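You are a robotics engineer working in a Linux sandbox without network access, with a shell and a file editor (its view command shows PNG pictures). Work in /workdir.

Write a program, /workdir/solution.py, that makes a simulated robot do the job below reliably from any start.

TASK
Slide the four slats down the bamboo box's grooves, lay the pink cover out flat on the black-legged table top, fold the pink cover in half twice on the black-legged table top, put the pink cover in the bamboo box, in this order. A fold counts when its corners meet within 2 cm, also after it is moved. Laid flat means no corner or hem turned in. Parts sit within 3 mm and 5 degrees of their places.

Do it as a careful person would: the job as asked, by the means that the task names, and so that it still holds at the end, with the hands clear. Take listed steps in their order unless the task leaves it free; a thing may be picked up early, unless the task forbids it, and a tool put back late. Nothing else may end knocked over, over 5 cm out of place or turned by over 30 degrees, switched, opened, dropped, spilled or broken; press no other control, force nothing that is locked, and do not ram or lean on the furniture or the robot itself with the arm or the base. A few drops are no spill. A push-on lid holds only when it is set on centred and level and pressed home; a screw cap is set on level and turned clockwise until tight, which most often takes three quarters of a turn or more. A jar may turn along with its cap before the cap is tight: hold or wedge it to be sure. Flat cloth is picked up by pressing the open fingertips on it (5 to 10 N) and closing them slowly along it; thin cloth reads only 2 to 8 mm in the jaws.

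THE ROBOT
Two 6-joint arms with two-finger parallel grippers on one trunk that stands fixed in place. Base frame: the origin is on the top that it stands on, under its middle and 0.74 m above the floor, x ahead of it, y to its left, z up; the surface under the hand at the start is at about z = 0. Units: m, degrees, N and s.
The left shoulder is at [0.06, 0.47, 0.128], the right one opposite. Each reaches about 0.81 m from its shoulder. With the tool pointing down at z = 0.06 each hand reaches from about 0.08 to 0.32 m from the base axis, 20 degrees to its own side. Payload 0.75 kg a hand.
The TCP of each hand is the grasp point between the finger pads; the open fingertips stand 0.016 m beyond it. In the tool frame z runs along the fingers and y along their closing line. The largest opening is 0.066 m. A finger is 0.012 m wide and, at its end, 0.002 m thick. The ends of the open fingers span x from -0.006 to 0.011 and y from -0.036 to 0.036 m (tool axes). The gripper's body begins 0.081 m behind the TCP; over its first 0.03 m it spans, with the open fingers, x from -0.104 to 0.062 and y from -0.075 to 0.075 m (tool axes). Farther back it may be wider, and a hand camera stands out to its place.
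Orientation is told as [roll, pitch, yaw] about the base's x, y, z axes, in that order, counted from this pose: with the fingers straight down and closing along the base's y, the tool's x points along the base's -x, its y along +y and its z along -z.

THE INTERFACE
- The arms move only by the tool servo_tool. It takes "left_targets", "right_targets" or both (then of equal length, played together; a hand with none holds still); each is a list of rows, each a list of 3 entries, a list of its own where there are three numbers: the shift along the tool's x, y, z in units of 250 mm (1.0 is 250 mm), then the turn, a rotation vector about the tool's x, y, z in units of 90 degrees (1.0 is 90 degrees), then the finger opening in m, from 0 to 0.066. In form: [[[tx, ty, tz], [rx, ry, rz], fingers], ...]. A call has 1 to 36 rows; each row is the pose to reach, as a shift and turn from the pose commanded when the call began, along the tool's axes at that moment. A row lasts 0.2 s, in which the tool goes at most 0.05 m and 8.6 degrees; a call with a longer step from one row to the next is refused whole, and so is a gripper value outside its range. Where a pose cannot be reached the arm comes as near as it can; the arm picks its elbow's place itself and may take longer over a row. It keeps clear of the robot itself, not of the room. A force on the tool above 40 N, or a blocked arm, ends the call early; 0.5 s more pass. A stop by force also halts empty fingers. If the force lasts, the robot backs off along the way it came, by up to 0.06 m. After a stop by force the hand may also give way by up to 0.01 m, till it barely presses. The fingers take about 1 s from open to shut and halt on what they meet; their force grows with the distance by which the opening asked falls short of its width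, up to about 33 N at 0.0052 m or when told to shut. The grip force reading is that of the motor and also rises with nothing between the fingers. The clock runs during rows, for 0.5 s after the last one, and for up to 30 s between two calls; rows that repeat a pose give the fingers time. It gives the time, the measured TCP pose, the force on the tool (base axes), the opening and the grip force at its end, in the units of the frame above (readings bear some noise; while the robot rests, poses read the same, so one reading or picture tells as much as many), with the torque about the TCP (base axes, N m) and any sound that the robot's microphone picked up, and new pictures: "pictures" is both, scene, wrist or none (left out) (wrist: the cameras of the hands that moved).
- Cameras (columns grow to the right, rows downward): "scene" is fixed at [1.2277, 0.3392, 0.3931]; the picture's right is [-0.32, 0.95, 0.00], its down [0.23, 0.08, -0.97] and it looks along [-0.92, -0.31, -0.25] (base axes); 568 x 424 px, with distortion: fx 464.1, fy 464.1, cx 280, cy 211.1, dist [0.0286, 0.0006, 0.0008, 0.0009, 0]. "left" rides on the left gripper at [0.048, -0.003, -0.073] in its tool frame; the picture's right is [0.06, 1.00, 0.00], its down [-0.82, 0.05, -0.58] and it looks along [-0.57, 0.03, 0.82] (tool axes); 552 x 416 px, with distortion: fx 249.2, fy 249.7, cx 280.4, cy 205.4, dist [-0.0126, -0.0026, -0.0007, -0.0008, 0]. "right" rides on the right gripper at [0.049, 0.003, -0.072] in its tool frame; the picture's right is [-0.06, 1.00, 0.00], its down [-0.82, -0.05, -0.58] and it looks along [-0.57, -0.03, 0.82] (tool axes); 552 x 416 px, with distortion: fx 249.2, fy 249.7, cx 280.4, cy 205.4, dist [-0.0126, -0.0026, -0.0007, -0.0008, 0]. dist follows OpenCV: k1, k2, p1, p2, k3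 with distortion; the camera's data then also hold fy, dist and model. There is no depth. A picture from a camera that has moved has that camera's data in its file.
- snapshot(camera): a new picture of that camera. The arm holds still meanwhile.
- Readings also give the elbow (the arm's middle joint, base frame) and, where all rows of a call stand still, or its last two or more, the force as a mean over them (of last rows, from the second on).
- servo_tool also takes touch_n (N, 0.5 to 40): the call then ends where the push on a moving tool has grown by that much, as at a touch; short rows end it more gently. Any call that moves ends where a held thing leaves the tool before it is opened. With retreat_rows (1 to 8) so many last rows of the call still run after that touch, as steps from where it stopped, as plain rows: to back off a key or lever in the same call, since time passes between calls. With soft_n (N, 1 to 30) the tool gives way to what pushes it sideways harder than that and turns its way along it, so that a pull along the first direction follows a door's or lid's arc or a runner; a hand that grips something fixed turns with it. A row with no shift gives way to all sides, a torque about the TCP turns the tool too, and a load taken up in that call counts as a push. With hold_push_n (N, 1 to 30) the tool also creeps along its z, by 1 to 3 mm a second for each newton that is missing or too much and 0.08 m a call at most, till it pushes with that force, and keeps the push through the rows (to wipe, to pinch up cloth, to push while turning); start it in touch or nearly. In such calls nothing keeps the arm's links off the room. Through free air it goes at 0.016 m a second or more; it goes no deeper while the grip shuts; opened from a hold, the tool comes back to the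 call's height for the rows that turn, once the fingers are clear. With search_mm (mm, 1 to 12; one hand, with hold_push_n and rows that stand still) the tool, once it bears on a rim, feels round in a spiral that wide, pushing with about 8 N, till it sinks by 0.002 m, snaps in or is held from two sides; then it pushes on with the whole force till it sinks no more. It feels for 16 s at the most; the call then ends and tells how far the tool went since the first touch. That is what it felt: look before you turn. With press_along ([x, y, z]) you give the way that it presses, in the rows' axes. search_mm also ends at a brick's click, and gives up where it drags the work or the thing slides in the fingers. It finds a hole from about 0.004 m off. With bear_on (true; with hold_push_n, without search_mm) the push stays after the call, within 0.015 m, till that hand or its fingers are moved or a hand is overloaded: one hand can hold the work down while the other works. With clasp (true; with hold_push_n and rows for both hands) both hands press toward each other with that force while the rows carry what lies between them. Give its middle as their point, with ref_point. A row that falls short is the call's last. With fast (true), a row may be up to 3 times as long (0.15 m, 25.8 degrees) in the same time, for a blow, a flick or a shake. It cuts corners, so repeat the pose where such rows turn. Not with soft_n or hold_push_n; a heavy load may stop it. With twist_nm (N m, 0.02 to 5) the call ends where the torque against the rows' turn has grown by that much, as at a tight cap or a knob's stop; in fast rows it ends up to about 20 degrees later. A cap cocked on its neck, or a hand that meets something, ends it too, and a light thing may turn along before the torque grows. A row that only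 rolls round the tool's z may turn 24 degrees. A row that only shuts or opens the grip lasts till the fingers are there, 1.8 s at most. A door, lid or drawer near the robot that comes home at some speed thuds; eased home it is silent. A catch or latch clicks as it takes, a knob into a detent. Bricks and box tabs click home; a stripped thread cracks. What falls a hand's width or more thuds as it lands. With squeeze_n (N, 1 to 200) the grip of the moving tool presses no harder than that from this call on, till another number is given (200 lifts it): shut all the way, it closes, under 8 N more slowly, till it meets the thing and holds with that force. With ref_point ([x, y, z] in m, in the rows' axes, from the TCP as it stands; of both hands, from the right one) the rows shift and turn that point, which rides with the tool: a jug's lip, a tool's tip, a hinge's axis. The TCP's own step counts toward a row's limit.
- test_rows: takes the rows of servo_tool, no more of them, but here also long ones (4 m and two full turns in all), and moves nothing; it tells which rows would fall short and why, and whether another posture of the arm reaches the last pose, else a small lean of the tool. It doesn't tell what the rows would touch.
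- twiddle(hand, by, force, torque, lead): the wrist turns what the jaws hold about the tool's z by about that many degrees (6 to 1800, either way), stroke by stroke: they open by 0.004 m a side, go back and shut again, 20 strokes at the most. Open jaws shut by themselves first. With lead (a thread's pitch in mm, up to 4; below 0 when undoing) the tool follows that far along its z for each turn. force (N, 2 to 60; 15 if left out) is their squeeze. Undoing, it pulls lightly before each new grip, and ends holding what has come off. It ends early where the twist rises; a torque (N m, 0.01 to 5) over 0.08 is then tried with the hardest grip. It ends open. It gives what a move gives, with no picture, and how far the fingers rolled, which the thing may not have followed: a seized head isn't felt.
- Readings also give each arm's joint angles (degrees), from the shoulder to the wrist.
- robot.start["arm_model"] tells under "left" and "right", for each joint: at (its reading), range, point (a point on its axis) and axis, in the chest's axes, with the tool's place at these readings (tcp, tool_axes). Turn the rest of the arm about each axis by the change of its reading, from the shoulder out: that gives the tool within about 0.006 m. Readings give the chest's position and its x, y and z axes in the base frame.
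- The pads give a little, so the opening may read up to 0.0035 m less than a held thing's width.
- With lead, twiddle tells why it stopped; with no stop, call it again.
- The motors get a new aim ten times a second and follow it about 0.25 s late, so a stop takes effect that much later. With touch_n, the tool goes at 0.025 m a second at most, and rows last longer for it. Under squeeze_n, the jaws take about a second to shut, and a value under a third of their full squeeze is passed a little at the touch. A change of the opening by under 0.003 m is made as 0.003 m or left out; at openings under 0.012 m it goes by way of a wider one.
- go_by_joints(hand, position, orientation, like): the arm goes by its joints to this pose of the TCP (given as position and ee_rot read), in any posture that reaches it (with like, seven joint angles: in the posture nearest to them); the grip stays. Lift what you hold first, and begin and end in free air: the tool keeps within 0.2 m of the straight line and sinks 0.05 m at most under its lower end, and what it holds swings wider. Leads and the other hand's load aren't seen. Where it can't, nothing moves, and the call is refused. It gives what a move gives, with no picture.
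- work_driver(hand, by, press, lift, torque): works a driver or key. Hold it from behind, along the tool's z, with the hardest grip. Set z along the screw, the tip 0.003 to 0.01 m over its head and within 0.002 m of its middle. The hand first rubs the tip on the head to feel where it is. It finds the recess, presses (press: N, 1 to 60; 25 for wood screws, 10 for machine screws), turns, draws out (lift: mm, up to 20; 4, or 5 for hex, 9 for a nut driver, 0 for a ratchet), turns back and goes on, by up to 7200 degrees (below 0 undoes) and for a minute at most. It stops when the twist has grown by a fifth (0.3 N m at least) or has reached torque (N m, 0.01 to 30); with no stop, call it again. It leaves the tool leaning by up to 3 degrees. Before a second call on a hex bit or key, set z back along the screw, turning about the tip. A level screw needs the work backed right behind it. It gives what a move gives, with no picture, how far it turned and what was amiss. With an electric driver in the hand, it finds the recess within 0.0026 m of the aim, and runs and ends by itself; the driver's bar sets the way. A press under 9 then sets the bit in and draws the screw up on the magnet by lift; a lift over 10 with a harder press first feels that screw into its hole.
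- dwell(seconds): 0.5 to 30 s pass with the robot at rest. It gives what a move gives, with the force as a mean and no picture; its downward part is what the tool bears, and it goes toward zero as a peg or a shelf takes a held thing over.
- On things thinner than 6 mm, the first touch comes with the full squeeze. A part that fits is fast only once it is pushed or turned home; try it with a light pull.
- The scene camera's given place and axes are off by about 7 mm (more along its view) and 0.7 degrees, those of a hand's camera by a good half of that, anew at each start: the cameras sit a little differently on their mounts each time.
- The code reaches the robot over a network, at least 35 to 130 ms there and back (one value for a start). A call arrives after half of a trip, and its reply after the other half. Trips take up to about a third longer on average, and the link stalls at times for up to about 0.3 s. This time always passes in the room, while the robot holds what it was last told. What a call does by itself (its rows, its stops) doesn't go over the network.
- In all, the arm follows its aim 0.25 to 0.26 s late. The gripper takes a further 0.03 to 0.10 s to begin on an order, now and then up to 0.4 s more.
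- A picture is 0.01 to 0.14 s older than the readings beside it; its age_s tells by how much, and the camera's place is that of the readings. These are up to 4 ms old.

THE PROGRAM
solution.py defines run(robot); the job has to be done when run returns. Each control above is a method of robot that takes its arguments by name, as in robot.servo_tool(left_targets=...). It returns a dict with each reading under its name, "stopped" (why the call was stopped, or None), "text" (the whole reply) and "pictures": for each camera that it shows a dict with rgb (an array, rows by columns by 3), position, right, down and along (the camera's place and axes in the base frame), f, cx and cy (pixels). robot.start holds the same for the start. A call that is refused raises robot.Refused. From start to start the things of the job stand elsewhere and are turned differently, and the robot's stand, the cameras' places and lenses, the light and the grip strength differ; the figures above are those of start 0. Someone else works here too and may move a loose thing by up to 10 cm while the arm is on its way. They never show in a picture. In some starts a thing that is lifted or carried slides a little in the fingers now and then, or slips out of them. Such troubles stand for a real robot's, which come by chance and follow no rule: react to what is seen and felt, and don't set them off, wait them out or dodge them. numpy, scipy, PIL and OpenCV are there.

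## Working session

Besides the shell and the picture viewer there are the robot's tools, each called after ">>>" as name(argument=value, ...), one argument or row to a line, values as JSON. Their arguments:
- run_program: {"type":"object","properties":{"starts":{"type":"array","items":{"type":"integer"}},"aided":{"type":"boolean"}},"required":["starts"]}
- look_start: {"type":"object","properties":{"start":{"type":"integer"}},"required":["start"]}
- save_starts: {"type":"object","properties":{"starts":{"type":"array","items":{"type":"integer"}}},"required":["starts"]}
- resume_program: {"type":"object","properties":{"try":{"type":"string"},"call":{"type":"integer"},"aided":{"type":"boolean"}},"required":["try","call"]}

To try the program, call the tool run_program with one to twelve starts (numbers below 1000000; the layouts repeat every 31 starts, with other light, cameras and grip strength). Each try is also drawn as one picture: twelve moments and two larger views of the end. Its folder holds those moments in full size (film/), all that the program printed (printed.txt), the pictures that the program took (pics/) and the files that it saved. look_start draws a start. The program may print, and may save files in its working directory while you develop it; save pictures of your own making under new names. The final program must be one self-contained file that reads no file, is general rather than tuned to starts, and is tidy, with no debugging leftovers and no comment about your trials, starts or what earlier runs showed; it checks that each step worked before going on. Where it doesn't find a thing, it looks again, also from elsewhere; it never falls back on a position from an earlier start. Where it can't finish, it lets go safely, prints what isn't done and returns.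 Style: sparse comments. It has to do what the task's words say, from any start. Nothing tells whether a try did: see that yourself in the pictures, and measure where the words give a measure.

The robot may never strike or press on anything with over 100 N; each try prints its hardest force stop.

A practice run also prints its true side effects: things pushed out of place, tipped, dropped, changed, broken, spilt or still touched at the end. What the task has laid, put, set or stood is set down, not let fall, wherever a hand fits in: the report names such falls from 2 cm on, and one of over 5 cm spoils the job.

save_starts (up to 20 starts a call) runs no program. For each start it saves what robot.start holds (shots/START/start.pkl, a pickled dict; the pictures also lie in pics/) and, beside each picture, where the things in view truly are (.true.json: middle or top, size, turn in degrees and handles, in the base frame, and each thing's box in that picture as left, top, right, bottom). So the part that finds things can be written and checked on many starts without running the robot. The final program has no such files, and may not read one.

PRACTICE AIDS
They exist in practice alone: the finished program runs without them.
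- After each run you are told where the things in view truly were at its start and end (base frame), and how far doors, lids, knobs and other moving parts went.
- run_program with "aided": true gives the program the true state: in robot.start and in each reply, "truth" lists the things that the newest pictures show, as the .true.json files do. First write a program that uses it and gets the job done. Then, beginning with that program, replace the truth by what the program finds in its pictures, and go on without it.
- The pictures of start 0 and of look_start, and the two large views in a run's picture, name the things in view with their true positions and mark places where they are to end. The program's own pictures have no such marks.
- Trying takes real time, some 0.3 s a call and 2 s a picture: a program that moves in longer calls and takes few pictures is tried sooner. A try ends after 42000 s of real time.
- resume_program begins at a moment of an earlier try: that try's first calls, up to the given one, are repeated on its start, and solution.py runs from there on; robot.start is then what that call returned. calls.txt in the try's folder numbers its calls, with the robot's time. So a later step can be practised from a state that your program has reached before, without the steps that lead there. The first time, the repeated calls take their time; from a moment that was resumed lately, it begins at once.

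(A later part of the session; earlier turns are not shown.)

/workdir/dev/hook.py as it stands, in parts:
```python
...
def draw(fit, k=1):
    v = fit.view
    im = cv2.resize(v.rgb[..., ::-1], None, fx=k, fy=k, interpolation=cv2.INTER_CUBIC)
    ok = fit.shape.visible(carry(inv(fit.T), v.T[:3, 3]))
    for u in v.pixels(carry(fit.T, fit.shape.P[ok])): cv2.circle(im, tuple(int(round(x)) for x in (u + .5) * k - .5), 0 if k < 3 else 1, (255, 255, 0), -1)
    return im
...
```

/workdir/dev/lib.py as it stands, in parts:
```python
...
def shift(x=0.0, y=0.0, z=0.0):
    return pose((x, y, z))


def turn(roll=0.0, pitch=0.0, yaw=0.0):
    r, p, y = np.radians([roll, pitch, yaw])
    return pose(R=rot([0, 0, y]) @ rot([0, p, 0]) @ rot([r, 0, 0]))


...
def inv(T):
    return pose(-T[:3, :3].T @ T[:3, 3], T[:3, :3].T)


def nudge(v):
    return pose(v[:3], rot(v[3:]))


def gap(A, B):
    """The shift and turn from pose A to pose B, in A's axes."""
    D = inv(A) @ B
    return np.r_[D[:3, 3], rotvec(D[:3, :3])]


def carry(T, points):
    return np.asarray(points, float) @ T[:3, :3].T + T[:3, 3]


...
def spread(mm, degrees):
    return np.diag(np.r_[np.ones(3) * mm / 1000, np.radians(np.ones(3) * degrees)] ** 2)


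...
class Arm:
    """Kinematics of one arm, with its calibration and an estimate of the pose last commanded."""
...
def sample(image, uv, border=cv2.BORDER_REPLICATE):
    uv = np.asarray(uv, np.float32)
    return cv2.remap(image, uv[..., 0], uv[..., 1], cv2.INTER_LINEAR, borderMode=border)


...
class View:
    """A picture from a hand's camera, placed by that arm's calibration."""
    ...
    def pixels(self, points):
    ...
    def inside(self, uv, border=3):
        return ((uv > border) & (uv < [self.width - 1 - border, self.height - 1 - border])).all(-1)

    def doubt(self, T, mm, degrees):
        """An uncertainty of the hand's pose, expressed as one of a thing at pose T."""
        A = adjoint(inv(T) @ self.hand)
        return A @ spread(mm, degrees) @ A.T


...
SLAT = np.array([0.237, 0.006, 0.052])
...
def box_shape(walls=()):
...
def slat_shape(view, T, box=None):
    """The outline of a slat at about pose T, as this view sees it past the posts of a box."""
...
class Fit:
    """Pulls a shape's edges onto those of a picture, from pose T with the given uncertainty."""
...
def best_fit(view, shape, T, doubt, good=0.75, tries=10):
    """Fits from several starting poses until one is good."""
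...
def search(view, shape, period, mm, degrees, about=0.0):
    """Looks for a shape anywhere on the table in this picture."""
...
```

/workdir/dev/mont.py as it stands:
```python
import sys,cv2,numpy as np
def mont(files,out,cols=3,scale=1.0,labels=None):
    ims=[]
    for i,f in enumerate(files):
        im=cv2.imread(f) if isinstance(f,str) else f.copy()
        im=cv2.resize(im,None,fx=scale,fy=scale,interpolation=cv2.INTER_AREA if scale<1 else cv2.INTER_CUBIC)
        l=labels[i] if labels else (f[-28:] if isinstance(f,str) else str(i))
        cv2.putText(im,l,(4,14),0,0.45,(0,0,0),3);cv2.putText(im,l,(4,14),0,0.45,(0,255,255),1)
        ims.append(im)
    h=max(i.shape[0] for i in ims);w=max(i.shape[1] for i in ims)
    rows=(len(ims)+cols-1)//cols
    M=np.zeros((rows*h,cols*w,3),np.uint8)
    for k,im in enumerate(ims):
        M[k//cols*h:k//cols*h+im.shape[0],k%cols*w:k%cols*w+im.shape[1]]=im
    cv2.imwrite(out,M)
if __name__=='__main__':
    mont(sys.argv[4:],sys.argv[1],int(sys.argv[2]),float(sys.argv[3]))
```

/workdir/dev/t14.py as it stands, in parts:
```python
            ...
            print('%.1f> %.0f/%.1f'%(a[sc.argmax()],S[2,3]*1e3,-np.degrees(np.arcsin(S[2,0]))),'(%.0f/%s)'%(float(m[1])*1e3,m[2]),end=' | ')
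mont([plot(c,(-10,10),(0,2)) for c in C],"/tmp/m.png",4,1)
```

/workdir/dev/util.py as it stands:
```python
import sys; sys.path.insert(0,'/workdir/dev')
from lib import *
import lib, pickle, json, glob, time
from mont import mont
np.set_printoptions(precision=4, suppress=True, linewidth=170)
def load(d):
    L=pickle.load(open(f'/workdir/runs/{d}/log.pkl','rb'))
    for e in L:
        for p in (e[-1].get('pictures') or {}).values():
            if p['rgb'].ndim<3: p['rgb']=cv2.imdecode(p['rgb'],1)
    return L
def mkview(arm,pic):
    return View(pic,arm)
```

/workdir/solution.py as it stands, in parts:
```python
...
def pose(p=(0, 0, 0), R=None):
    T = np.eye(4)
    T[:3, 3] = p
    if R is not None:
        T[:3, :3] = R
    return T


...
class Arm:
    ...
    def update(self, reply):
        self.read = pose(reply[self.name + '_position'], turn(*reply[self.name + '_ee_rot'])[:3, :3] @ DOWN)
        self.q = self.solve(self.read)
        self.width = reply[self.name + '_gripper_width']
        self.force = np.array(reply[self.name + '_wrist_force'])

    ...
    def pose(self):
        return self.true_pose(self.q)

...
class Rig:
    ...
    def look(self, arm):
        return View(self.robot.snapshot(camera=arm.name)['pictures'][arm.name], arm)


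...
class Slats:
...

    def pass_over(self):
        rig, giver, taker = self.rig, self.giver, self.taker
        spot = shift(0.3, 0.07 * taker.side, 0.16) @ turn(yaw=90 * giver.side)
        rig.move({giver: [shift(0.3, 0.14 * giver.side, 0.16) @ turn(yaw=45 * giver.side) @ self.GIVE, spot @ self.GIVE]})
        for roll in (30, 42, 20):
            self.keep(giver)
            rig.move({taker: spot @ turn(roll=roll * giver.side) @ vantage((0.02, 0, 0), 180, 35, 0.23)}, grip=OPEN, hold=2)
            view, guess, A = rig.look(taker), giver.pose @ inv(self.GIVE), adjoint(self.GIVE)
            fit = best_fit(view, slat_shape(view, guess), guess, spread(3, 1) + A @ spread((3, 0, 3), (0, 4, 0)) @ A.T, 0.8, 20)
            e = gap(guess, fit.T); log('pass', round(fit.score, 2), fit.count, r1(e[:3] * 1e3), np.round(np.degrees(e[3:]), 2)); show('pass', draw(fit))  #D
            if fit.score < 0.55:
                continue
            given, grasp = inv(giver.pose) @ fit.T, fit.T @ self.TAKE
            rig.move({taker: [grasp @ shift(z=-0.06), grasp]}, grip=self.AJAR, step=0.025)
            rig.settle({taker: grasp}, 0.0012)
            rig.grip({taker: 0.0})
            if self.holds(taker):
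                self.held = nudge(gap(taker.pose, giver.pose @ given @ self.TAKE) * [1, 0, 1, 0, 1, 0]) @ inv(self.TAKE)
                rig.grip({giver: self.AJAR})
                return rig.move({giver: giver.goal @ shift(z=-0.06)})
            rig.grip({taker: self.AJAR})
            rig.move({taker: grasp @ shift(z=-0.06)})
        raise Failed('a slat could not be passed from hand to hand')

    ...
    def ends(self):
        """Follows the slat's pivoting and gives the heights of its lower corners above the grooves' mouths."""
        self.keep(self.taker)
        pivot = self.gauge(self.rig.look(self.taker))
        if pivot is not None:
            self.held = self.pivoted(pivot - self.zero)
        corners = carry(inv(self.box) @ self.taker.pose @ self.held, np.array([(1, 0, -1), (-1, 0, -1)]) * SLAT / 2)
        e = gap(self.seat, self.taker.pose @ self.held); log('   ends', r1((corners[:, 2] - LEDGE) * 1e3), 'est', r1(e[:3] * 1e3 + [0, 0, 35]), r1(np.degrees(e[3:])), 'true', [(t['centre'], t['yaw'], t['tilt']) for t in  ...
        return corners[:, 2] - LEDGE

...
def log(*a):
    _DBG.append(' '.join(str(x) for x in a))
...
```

```bash
cd /workdir && cat > dev/sl.py <<'EOF'
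import re,sys
for d in sys.argv[1:]:
    print('\n==',d,end=''); F=''
    for t in open(f'/workdir/runs/{d}/dbg.txt'):
        if t.startswith('pass'): print('\nP',t.split()[1],end=' ')
        if t.startswith('watch'): print('\n  W',re.sub(r'\s+',' ',t[6:].split('link')[0]),end=' ')
        m=re.search(r"\('r', \[.*?\], \[(.*?)\], \[.*?\], (.*?), \[.*?, .*?, (.*?)\]\)",t)
        if m: F='%.0fN'%float(m[3])+' dz%.0f'%float(m[1].split(',')[2])
        if 'STOP' in t: print('STOP',t[-60:].strip(),end=' ')
        m=re.search(r'ends \[(.*?), (.*?)\] est \[(.*?), (.*?), (.*?)\].*true (.*)',t)
        if m:
            k=re.search(r'\(\[.*?, .*?, (.*?)\], .*?, (\d+)\)',m[6])
            print('%.0f,%.0f %s%s|'%(float(m[1]),float(m[2]),F,' (%.0f/%s)'%(float(k[1])*1e3-float(m[5]),k[2]) if k else ''),end=' ')
EOF
python3 dev/sl.py 012_start2 012_start6 012_start5 | cut -c1-330
```

```text
== 012_start2
P 0.89 
  W 0.97 151 [0.0, 0.0, 1.5] [0. 0.79 0. ]  14,11 2N dz-3 (-1/1)| -2,-0 4N dz1 (0/0)| -2,-0 13N dz4 (0/0)| -13,-5 0N dz-4 (0/1)| -11,-11 0N dz-1 (0/1)| -26,-21 2N dz-2 (1/1)| -56,-49 17N dz4 (1/0)| 
P 0.87 
  W 0.95 151 [0.0, 0.0, 1.2] [0. 0.48 0. ]  13,11 1N dz-3 (-0/1)| 1,4 9N dz4 (-0/0)| -3,4 18N dz5 (2/0)| -12,4 21N dz2 (6/0)| -18,-3 -1N dz-5 (7/1)| -11,-10 -0N dz-2 (6/4)| -16,-23 16N dz1 (7/6)| -54,-52 20N dz2 (39/6)| 
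P 0.9 
  W 0.9 154 [-0.4, 0.0, 1.4] [0. 0.48 0. ]  13,12 2N dz-2 (-1/1)| 1,-10 1N dz-4 (-1/3)| -0,-11 -0N dz-2 (-0/3)| -8,-5 -0N dz-1 (-0/1)| -5,-11 0N dz1 (-1/2)| -12,-11 0N dz-2 (-1/1)| -18,-20 1N dz2 (-2/1)| -54,-47 18N dz5 (-0/0)| 
P 0.92 
  W 0.86 153 [-0.0, 0.0, 1.5] [0. 1.51 0. ]  13,16 2N dz-0 (-1/0)| -10,5 -0N dz0 (2/0)| -20,7 0N dz0 (3/3)| 
  W 0.92 162 [3.0, 0.0, 4.7] [-0. -9.55 0. ]  13,15 2N dz-1 (-1/0)| -4,6 3N dz3 (0/1)| -21,5 0N dz-1 (3/2)| 16,-18 -1N dz-0 (-2/8)| -19,2 -0N dz-2 (2/2)| 11,-12 0N dz1 (-1/6)| -17,2 -1N dz-1 (2/2)| -21,6 -0N dz-0 (4/6)| 
  W 0.89 163 [0.4, 0.0, 5.1] [ -0. -12.04 0. ]  16,17 2N dz1 (1/0)| -3,4 5N dz3 (1/1)| -20,1 -1N dz-3 (4/4)| 15,-19 0N dz-2 (0/9)| -12,-2 0N dz-1 (2/2)| -16,2 -0N dz1 (3/4)| -21,7 -1N dz-0 (6/8)| 
  W 0.84 166 [0.7, 0.0, 5.4] [ -0. -13.91 0. ]  13,15 1N dz-1 (-1/1)| -3,4 7N dz3 (1/1)| -20,-1 1N dz-4 (1/2)| -24,5 0N dz-1 (4/3)| 
  W 0.89 162 [0.3, 0.0, 4.9] [-0. -9.13 0. ]  16,17 2N dz2 (-1/1)| -6,6 1N dz3 (1/1)| -19,6 0N dz0 (2/1)| 12,-14 1N dz0 (-1/7)| -22,4 -0N dz-2 (3/2)| 12,-14 1N dz1 (-1/7)| -20,5 0N dz-0 (2/2)| 15,-15 0N dz1 (-1/8)| 
== 012_start6
P 0.91 
  W 0.93 135 [0.0, 0.0, 0.8] [0. 0.41 0. ]  14,13 1N dz-2 (-0/1)| -2,-2 1N dz-1 (0/0)| -5,-6 -0N dz1 (-0/1)| -10,-10 1N dz0 (-0/0)| -20,-21 1N dz0 (0/1)| -56,-49 19N dz4 (1/0)| 
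P 0.83 
  W 0.85 134 [0.0, 0.0, 0.6] [0. 0.23 0. ]  8,16 2N dz-2 (-5/4)| 
  W 0.76 136 [-0.1, 0.0, -3.7] [-0. 2.23 0. ]  16,14 1N dz-0 (-2/1)| -7,4 -0N dz1 (-2/2)| -9,-3 -0N dz-1 (-1/1)| -8,-7 1N dz-0 (-2/0)| -21,-21 2N dz-0 (-1/0)| -59,-46 21N dz4 (2/0)| 
P 0.9 
  W 0.91 136 [0.0, 0.0, 0.6] [0. 0.57 0. ]  14,12 1N dz-2 (-0/1)| 0,4 2N dz4 (0/1)| 0,4 4N dz7 (0/1)| -1,4 11N dz6 (1/1)| -3,4 13N dz6 (2/1)| -7,5 16N dz5 (3/1)| -8,-24 0N dz-13 (3/6)| -9,-32 3N dz-2 (3/8)| 
  W 0.95 138 [-0.7, 0.0, 4.5] [-0. -8.51 0. ]  15,14 2N dz-1 (-2/1)| -16,16 4N dz4 (2/1)| 4,-12 0N dz-2 (-0/5)| -35,15 0N dz-2 (4/2)| 20,-22 1N dz-1 (-1/12)| -4,-5 0N dz-0 (-0/3)| -2,-11 1N dz1 (-1/3)| -34,14 1N dz1 (4/3)| 
  W 0.97 144 [0.1, 0.0, 4.4] [ -0. -12.26 0. ]  19,15 1N dz1 (0/0)| -16,12 2N dz2 (3/1)| -1,-8 -1N dz-1 (2/3)| -35,13 0N dz-1 (6/2)| 7,-15 0N dz-2 (4/13)| 15,-16 -0N dz0 (0/7)| -29,14 -0N dz0 (5/1)| 22,-22 0N dz-0 (0/10)| 
  W 0.96 138 [-0.0, 0.0, 0.3] [-0. -0.85 0. ]  17,16 1N dz1 (1/0)| -20,14 5N dz2 (4/1)| -1,-14 -0N dz-4 (1/4)| -8,-8 1N dz-2 (1/1)| -20,-23 0N dz-1 (1/1)| -55,-50 14N dz3 (2/0)| 
P 0.9 
  W 0.73 135 [-0.2, 0.0, -3.2] [0. 4.32 0. ]  7,21 2N dz0 (0/0)| 
  W 0.87 136 [-0.1, 0.0, 1.1] [-0. -3.18 0. ]  9,20 1N dz1 (-3/3)| 
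  W 0.87 135 [-0.0, 0.0, -1.3] [-0. 0.78 0. ]  21,12 1N dz1 (-3/0)| 
  W 0.74 135 [-0.1, 0.0, -1.6] [-0. 2.09 0. ]  16,16 2N dz1 (-5/0)| 6,6 10N dz8 (-4/0)| -0,6 18N dz8 (-1/0)| -11,7 18N dz4 (4/0)| 
  W 0.84 135 [0.0, 0.0, 6.6] [0. 0.1 0. ]  14,12 2N dz-2 (-1/1)| -4,2 -0N dz1 (-0/1)| -5,-2 0N dz1 (-0/0)| 
== 012_start5
P 0.82 
  W 0.93 147 [0.0, 0.0, 2.8] [0. 0.06 0. ]  15,13 2N dz-1 (1/1)| -3,-3 0N dz-1 (1/0)| -8,-8 0N dz-1 (1/0)| -22,-21 2N dz-0 (0/0)| -55,-49 18N dz3 (1/0)| 
P 0.92 
  W 0.84 147 [0.0, 0.0, 0.8] [0. 0.14 0. ]  14,12 2N dz-2 (0/1)| -2,4 9N dz3 (0/1)| -4,3 21N dz5 (1/1)| -9,4 25N dz3 (4/1)| -16,4 20N dz0 (7/1)| -8,-12 1N dz-6 (4/3)| -19,-22 27N dz0 (4/8)| -54,-52 36N dz3 (36/8)| 
P 0.9 
  W 0.97 147 [-0.0, 0.0, -0.7] [0. 1.85 0. ]  13,18 2N dz1 (-8/4)| -15,5 2N dz-2 (-7/7)| -14,-0 0N dz-1 (-7/6)| 
  W 0.88 147 [-0.3, 0.0, -5.0] [0. 3.28 0. ]  16,16 2N dz1 (-2/0)| 3,-11 1N dz-4 (-3/3)| 
  W 0.96 149 [-0.0, 0.0, -0.8] [-0. 0.1 0. ]  12,21 3N dz2 (-8/5)| 
  W 0.85 148 [-0.2, 0.0, -5.8] [0. 2.35 0. ]  19,16 2N dz2 (-2/0)| -4,4 6N dz2 (-1/0)| 
  W 0.95 150 [-0.1, 0.0, 0.1] [-0. -1.67 0. ]  15,16 1N dz0 (-1/1)| -7,6 4N dz2 (-0/0)| 
```

```bash
cd /workdir/dev && cat > t15.py <<'EOF'
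from util import *
import re
def crops(run,k,n=12):
    L=load(run); lines=open(f'/workdir/runs/{run}/dbg.txt').read().split('\n'); w=-1; out=[]
    for j,t in enumerate(lines):
        if t.startswith('pass'): w+=1
        if t.startswith('  snap'): i=int(t.split()[1])
        if w==k and 'gauge' in t:
            im=L[i][2]['pictures']['right']['rgb'][290:416,245:335,::-1]
            im=cv2.resize(im,None,fx=2,fy=2,interpolation=cv2.INTER_CUBIC); im=np.clip(255*(im/255.)**.6,0,255).astype(np.uint8)
            cv2.putText(im,' '.join(t.split()[1:3]),(2,12),0,.45,(255,255,0)); out.append(im)
    return (out+[out[0]*0]*n)[:n]
rows=[np.hstack(crops(r,k,9)) for r,k in (('012_start2',3),('012_start6',2),('012_start5',2))]
cv2.imwrite('/tmp/m.png',np.vstack(rows))
EOF
python3 t15.py
```

```text
(no output)
```

View /tmp/m.png

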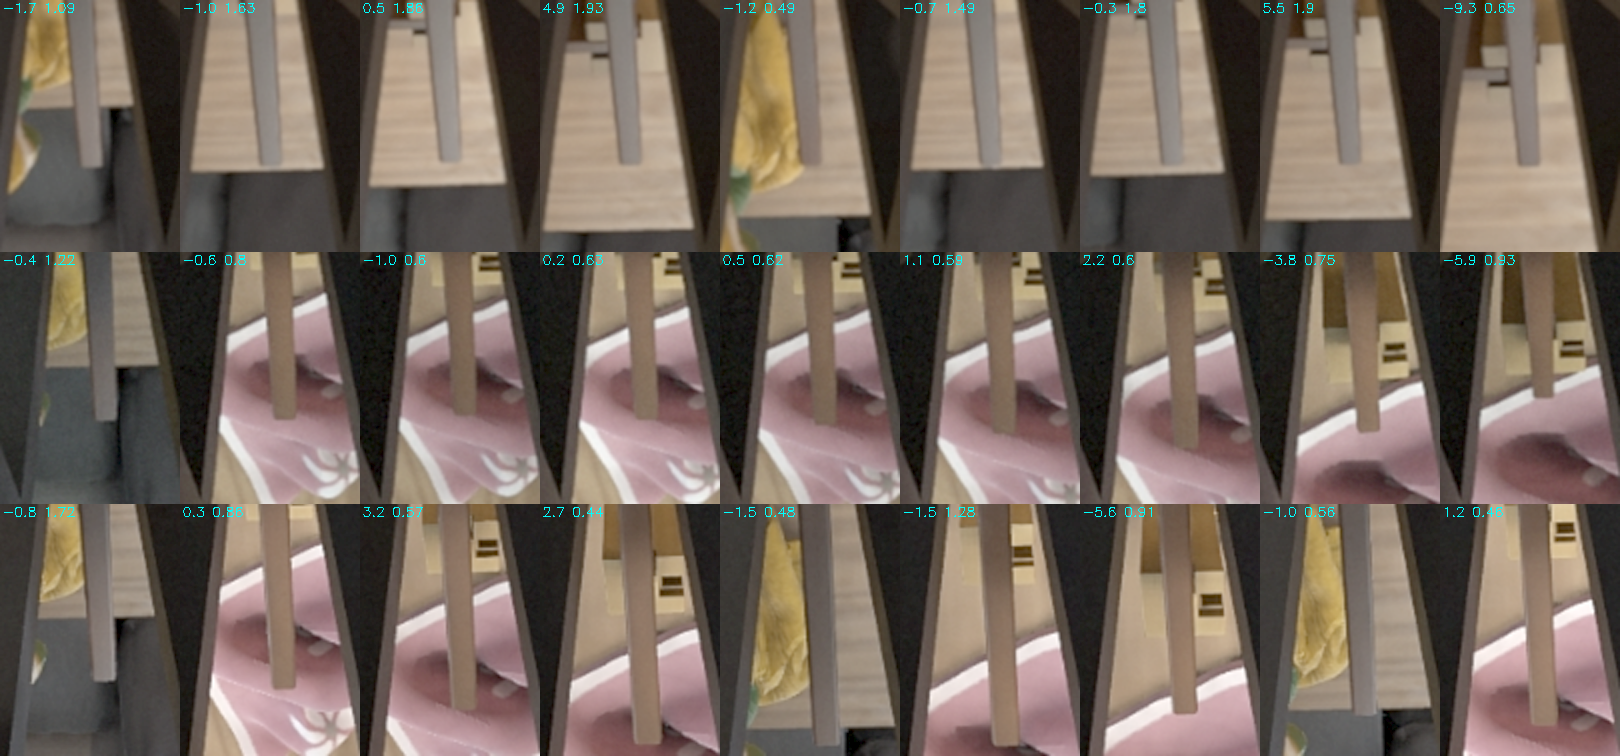

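```bash
cd /workdir/dev && grep -h '^pass' ../runs/012_*/dbg.txt | cut -c1-70 | head -20; cat > replay.py <<'EOF'
"""Exact replay of a run with that run's own code; hooks can be patched into the namespace."""
import pickle, cv2, numpy as np, os
class Done(BaseException): pass
class Robot:
    class Refused(Exception): pass
    def __init__(s,L): s.L=L; s.i=0; s.start=L[0][2]
    def __getattr__(s,n):
        def f(**kw):
            s.i+=1
            if s.i>=len(s.L): raise Done()
            assert s.L[s.i][0]==n,(s.i,n,s.L[s.i][0]); return s.L[s.i][2]
        return f
def space(run,src=None):
    L=pickle.load(open(f'/workdir/runs/{run}/log.pkl','rb'))
    for e in L:
        for p in (e[-1].get('pictures') or {}).values():
            if p['rgb'].ndim<3: p['rgb']=cv2.imdecode(p['rgb'],1)
    ns={'__name__':'old'}; exec(open(src or f'/workdir/runs/{run}/solution.py').read(),ns); ns['show']=lambda *a:None; ns['draw']=lambda *a:None
    return ns,Robot(L)
def go(ns,robot):
    try: ns['_run'](ns['_Rec'](robot))
    except (Done,ns['Failed']): pass
def cal(a): return (a.offsets.copy(),a.base.copy(),a.mount.copy())
EOF
cat > t16.py <<'EOF'
import sys; from replay import *
for run in sys.argv[1:]:
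    ns,rb=space(run); S=ns['Slats']; cases=[]; st={}
    def snap(self,kind,il,ir):
        tr=[t for i in (il,ir) if i for t in rb.L[i][2].get('truth',[]) if t['name']=='side slat']
        P=(self.taker.pose@self.held)[:3,3]; tr=[t for t in tr if np.linalg.norm(np.subtract(t['centre'],P))<.045]
        cases.append(dict(kind=kind,il=il,ir=ir,held=self.held.copy(),held0=st['h'],box=self.box,seat=self.seat,true=tr[:1],cal=[cal(a) for a in self.rig.arms],n=len(self.site.walls),walls=list(self.site.walls),place=self.site.places['box'],
          last=max(j for j in range(rb.i) if rb.L[j][0]!='snapshot')))
    def wrap(name,before=None,after=None):
        f=getattr(S,name)
        def g(self,*a):
            r=f(self,*a); after(self); return r
        setattr(S,name,g)
    wrap('pass_over',after=lambda s:st.update(h=s.held.copy()))
    if hasattr(S,'watch'): wrap('watch',after=lambda s:snap(s,'wall',rb.i,rb.i-1))
    else:
        wrap('measure',after=lambda s:snap(s,'station',rb.i-1,rb.i)); wrap('ends',after=lambda s:snap(s,'wall',None,rb.i))
    go(ns,rb); pickle.dump(cases,open(f'cases_{run}.pkl','wb')); print(run,len(cases),rb.i,len(rb.L))
EOF
(python3 t16.py 011_start1 011_start2 011_start9 011_start15 012_start3 & python3 t16.py 012_start2 012_start5 012_start6 012_start15 012_start4; wait)
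```

```text
pass 0.85 194 [0.2, 1.7, 1.1] [0.7  0.65 0.4 ]
pass 0.79 194 [-1.3, 1.8, 1.2] [0.74 0.36 0.28]
pass 0.89 194 [0.4, 1.1, -3.5] [ 1.17 -1.18 -0.36]
pass 0.87 194 [0.3, 1.8, 0.6] [ 0.92 -0.63 -0.08]
pass 0.9 194 [-0.1, 1.4, -0.3] [ 1.45 -0.61 -0.05]
pass 0.92 194 [-1.1, 1.4, -0.0] [ 0.98 -0.75 -0.22]
pass 0.91 194 [-0.6, 0.4, -0.0] [ 0.75 -0.43 -0.1 ]
pass 0.83 194 [-1.1, 1.4, -0.1] [ 0.77 -0.07  0.11]
pass 0.82 194 [-0.4, 1.8, -0.4] [ 0.79 -0.57  0.03]
pass 0.92 194 [-0.1, 0.9, -2.1] [ 1.16 -3.52  0.08]
pass 0.9 194 [-3.9, 1.1, 1.4] [ 1.24  0.13 -0.05]
pass 0.91 194 [0.1, 2.7, 0.8] [ 1.06 -0.95  0.08]
pass 0.83 194 [-0.8, 2.3, 1.2] [ 0.59 -0.9   0.15]
pass 0.9 194 [-1.0, 2.4, 0.7] [ 1.42 -1.03  0.03]
pass 0.9 194 [-2.7, 2.7, -0.0] [ 1.13 -0.9  -0.11]
012_start2 61 301 302
012_start5 30 204 205
012_start6 65 316 317
012_start15 33 182 183
012_start4 21 126 127
011_start1 18 208 209
011_start2 20 225 226
011_start9 20 222 223
011_start15 20 226 227
012_start3 21 120 121
```

```bash
cd /workdir/dev && cat > t17.py <<'EOF'
from util import *
RUNS=['011_start1','011_start2','011_start9','011_start15','012_start2','012_start3','012_start4','012_start5','012_start6','012_start15']
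def cases(run):
    L=load(run); arms=[Arm(n,L[0][2]) for n in ('left','right')]
    for c in pickle.load(open(f'/workdir/dev/cases_{run}.pkl','rb')):
        for a,k in zip(arms,c['cal']): a.offsets,a.base,a.mount=k; a.update(L[c['last']][2])
        c['own']=View(L[c['ir']][2]['pictures']['right'],arms[1]); c['F']=arms[1].force
        c['left']=View(L[c['il']][2]['pictures']['left'],arms[0]) if c['il'] else None
        yield c
if __name__=='__main__':
    ims=[]
    for r in RUNS:
        C=list(cases(r))
        for c in (C[1],C[len(C)//2],C[-2]): ims.append(np.clip(255*(c['own'].rgb[:,205:345,::-1]/255.)**.6,0,255).astype(np.uint8))
    cv2.imwrite('/tmp/m.png',np.vstack([np.hstack(ims[:12]),np.hstack(ims[15:27])]))
EOF
python3 t17.py
```

```text
(no output)
```

View /tmp/m.png

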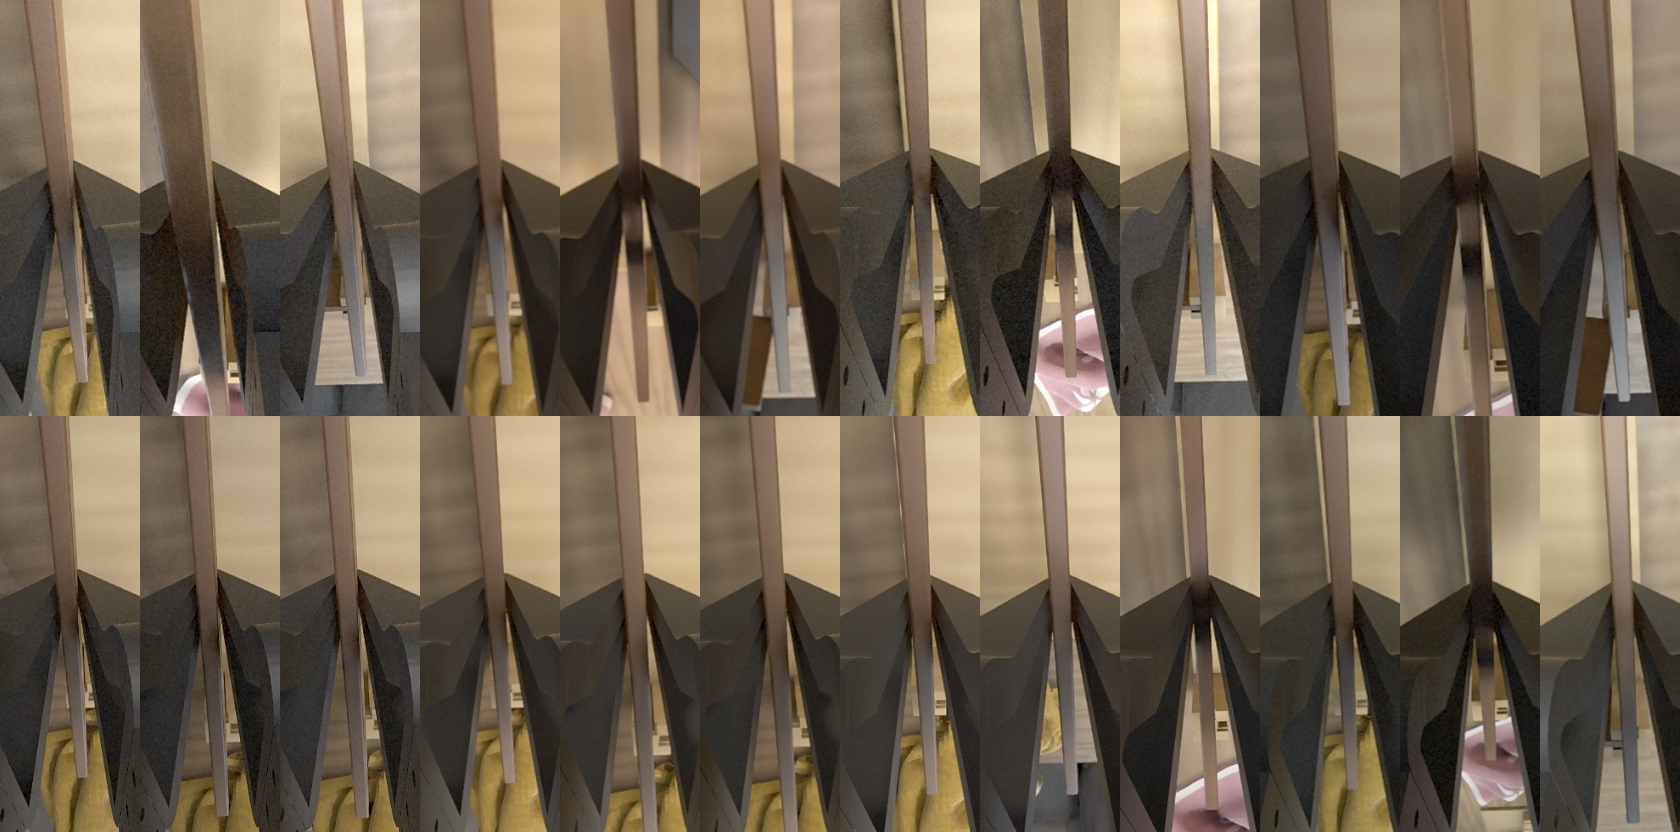

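```bash
cd /workdir/dev && cat > t18.py <<'EOF'
from t17 import *
def pivoted(held,deg,dz=0):
    pad=pose((inv(held)@shift(z=.006))[:3,3]); return held@shift(z=dz)@pad@turn(pitch=deg)@inv(pad)
def gauge(view,held):
    angles=np.arange(-14,14,.1)
    probe=np.array([[[(d-SLAT[0]/2,y+e,SLAT[2]/2) for d in ds for e in (-.0012,0,.0012)] for y in (-.0058,0,.0058)] for ds in ((-.003,-.0015),(.0015,.003))])
    uv=np.array([view.pixels(carry(view.hand@pivoted(held,a),probe)) for a in angles])
    c=sample(view.image,uv.reshape(len(angles),-1,2)).reshape(len(angles),2,3,-1,3).mean(3)
    d=(c[:,0]-c[:,1])
    step=np.minimum(np.linalg.norm(d[:,1],axis=1),np.linalg.norm(d[:,1]-(d[:,0]+d[:,2])/2,axis=1))/(c[:,:,1].mean((1,2))+15)*view.inside(uv,1).all((1,2,3))
    strong=step>max(.1,.5*step.max())
    if not strong.any(): return None,0,0
    near=slice(strong.argmax(),strong.argmax()+25); w=np.maximum(step[near]-.7*step[near].max(),0)
    a=angles[near]@w/w.sum()
    return a,step[near].max(),step[np.abs(angles-a)>2.5].max()
if __name__=='__main__':
  bad=[];n=0
  for r in RUNS:
    for c in cases(r):
        v=c['own']; h=c['held0']@nudge(gap(c['held0'],c['held'])*[0,1,0,0,0,1]); a,p,o=gauge(v,h); n+=1
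        if a is None or o>.45*p or p<.22:
            im=cv2.resize(v.rgb[...,::-1],None,fx=2,fy=2,interpolation=cv2.INTER_CUBIC); im=np.clip(255*(im/255.)**.6,0,255).astype(np.uint8)
            if a is not None: cv2.circle(im,tuple(int(x*2+1) for x in v.pixels(carry(v.hand@pivoted(h,a),(-SLAT[0]/2,0,SLAT[2]/2)))),2,(0,0,255),-1)
            im=im[610:832,510:650].copy(); cv2.putText(im,'%.2f %.2f'%(p,o),(2,12),0,.45,(255,255,0)); bad.append(im)
  print(n,len(bad)); bad=(bad+[bad[0]*0]*48)[:48]; cv2.imwrite('/tmp/m.png',np.vstack([np.hstack(bad[i:i+12]) for i in range(0,48,12)]))
EOF
python3 t18.py
```

```text
309 99
```

View /tmp/m.png

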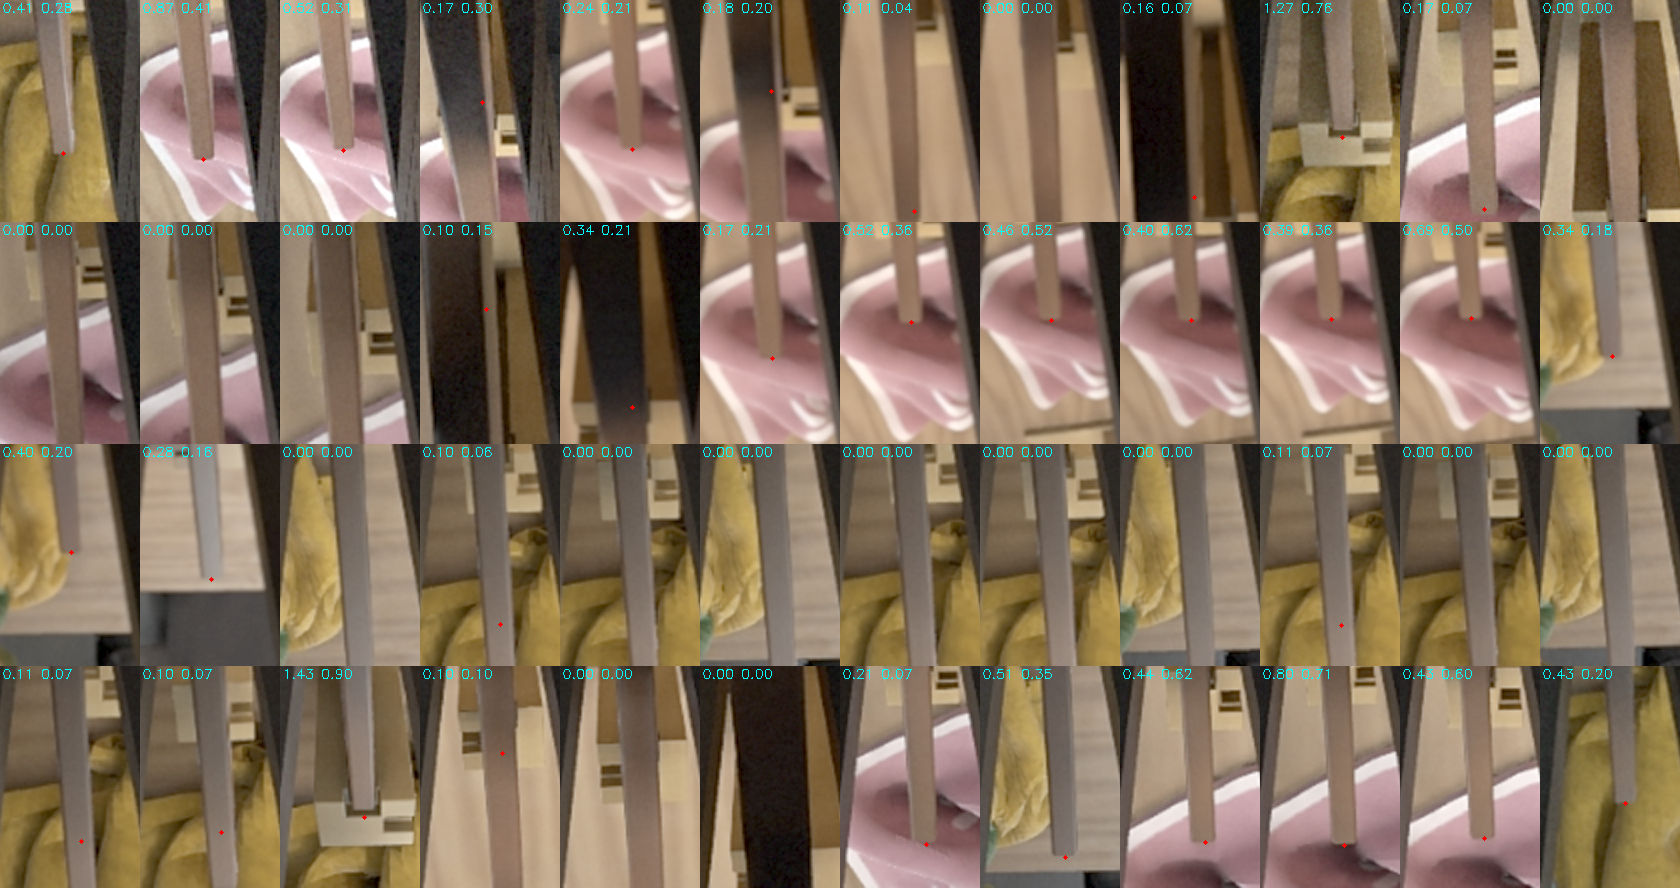

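```bash
cd /workdir/dev && cat > t19.py <<'EOF'
from t18 import *
import sys
ims=[]
for r in RUNS[:4]:
    n=-1; held=None
    for c in cases(r):
        v=c['own']; L=c['left']
        if c['n']!=n: n=c['n']; print('\n',r[4:],n,end=': ')
        h=c['held0']@nudge(gap(c['held0'],c['held'])*[0,1,0,0,0,1]); a,p,o=gauge(v,h)
        bf=best_fit(L,box_shape(c['walls']),c['place'],L.doubt(c['place'],2,.5),.65,4)
        hand=bf.T@inv(c['box'])@v.hand
        if p<.19: print('none',end=' | '); continue
        B=pose(carry(pivoted(h,a),(-SLAT[0]/2,0,SLAT[2]/2)))
        res=[]
        for dz in np.arange(-.012,.0121,.0015):
            g=pivoted(h,a-math.degrees(dz/.0945),dz); T=hand@g
            f=Fit(L,slat_shape(L,T,bf.T),T,spread((1.5,1.2,.8),(.5,.2,.3)),(3,2,2)); res.append((f.score-3*abs(dz),dz,f,g))
        s,dz,f,g=max(res,key=lambda x:x[0]); E=inv(bf.T)@f.T; H=inv(c['box'])@v.hand@g
        t=c['true'][0] if c['true'] else None
        sec=max(x[0] for x in res if abs(x[1]-dz)>.004)
        print('%.2f/%.2f dz%.0f'%(s,sec,dz*1e3), 'e%.0f,%.0f t%.1f/%s'%((E[2,3]+.001-t['centre'][2])*1e3,(H[2,3]+.001-t['centre'][2])*1e3,-math.degrees(math.asin(E[2,0])),t['tilt']) if t else '',end=' | ')
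        if n in (1,2) and len(ims)<24 and c['true'] and t['centre'][2]>.075 and t['centre'][2]<.095:
            u=L.pixels(f.T[:3,3]).astype(int); im=draw(f,2); im=np.clip(255*(im/255.)**.7,0,255).astype(np.uint8); ims.append(cv2.getRectSubPix(im,(270,230),(float(2*u[0]),float(2*u[1]))))
ims=(ims+[ims[0]*0]*24)[:24]; cv2.imwrite('/tmp/m.png',np.vstack([np.hstack(ims[i:i+6]) for i in range(0,24,6)]))
EOF
python3 t19.py
```

```text
 start1 0: 0.96/0.37 dz-0 e0,0 t-0.8/1 | 0.91/0.44 dz-0 e-0,-1 t1.5/1 | 0.95/0.50 dz-0 e-0,-0 t-0.0/0 | 0.83/0.56 dz-0 e-0,-1 t1.3/0 | 
 start1 1: 0.62/0.47 dz3 e1,1 t-1.0/1 | 0.60/0.54 dz3 e1,1 t0.9/2 | 0.59/0.48 dz3 e1,1 t-0.1/1 | 0.59/0.47 dz1 e0,-0 t1.3/1 | 0.55/0.50 dz3 e1,1 t-0.5/1 | none | 
 start1 2: 0.77/0.43 dz-0 e-0,-0 t0.5/0 | 0.73/0.48 dz1 e1,1 t2.0/2 | 0.75/0.63 dz3 e1,2 t-0.3/1 | 0.83/0.45 dz1 e1,0 t0.2/0 | 
 start1 3: 0.71/0.21 dz1 e1,0 t-0.5/0 | 0.79/0.29 dz1 e1,0 t0.6/1 | 0.72/0.26 dz1 e1,-0 t-1.2/1 | 0.82/0.30 dz1 e0,0 t0.1/0 | 
 start2 0: 0.95/0.43 dz-0 e-0,-0 t-0.3/1 | 0.90/0.37 dz-0 e0,1 t1.3/1 | 0.90/0.51 dz-0 e-1,-0 t2.1/2 | 0.94/0.48 dz-0 e-0,1 t0.8/1 | 0.77/0.48 dz-0 e-0,-0 t1.4/0 | 
 start2 1: 0.66/0.46 dz1 e1,1 t-0.2/0 | 0.73/0.55 dz-0 e-0,-1 t1.9/1 | none | 
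 start2 2: 0.80/0.42 dz-0 e-0,1 t-0.8/2 | 0.80/0.44 dz1 e1,2 t1.9/2 | 0.80/0.39 dz1 e1,1 t4.2/4 | none | none | none | 
 start2 3: 0.81/0.22 dz1 e2,3 t-0.2/0 | 0.85/0.30 dz-0 e1,0 t1.1/1 | 0.83/0.25 dz1 e2,3 t0.0/0 | 0.86/0.23 dz1 e2,3 t2.4/3 | 0.78/0.24 dz-0 e1,1 t0.6/0 | 0.67/0.31 dz-0 e1,1 t1.0/0 | 
 start9 0: 0.90/0.46 dz-5 e0,1 t1.1/1 | 0.92/0.35 dz-5 e-1,-0 t1.1/1 | 0.83/0.49 dz-5 e-1,-0 t1.4/1 | 0.82/0.53 dz-5 e0,0 t-0.2/1 | 0.78/0.49 dz-3 e-0,0 t1.1/0 | 
 start9 1: 0.79/0.47 dz-0 e1,1 t-0.8/1 | 0.86/0.51 dz-0 e0,0 t1.0/1 | 0.86/0.54 dz1 e0,-0 t1.1/1 | 0.79/0.51 dz3 e1,2 t0.8/1 | 0.74/0.64 dz3 e2,2 t0.0/0 | 
 start9 2: 0.66/0.49 dz-0 e-0,-1 t-0.2/1 | 0.71/0.49 dz1 e1,0 t2.2/2 | 0.68/0.48 dz-0 e-1,-1 t4.0/3 | 0.69/0.47 dz1 e1,1 t3.7/3 | none | none | 
 start9 3: 0.77/0.33 dz1 e2,2 t-0.8/0 | 0.85/0.30 dz1 e2,2 t0.1/1 | 0.83/0.30 dz-0 e1,0 t0.0/0 | 0.62/0.50 dz1 e1,2 t-0.2/0 | 
 start15 0: 0.96/0.36 dz-0 e-0,-1 t0.7/0 | 0.94/0.42 dz-0 e-1,-1 t2.8/2 | 0.90/0.43 dz1 e-0,1 t0.7/1 | 0.94/0.42 dz-0 e-1,-1 t1.4/1 | 0.94/0.46 dz-0 e-1,-1 t0.3/0 | 0.96/0.56 dz-0 e-1,-1 t0.4/0 | 
 start15 1: 0.61/0.51 dz-0 e0,-0 t-0.6/1 | 0.77/0.55 dz-0 e0,-1 t3.0/2 | none | none | none | none | 
 start15 2: 0.80/0.44 dz-0 e-0,-0 t-0.6/1 | 0.85/0.41 dz-0 e0,0 t2.4/2 | 0.71/0.39 dz-0 e0,-0 t0.2/1 | 0.70/0.47 dz3 e4,3 t-0.7/1 | 
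 start15 3: 0.79/0.29 dz1 e2,2 t-0.5/0 | 0.86/0.30 dz1 e1,1 t1.1/1 | 0.84/0.28 dz1 e1,2 t0.4/1 | 0.69/0.33 dz1 e1,1 t0.1/0 | 
```

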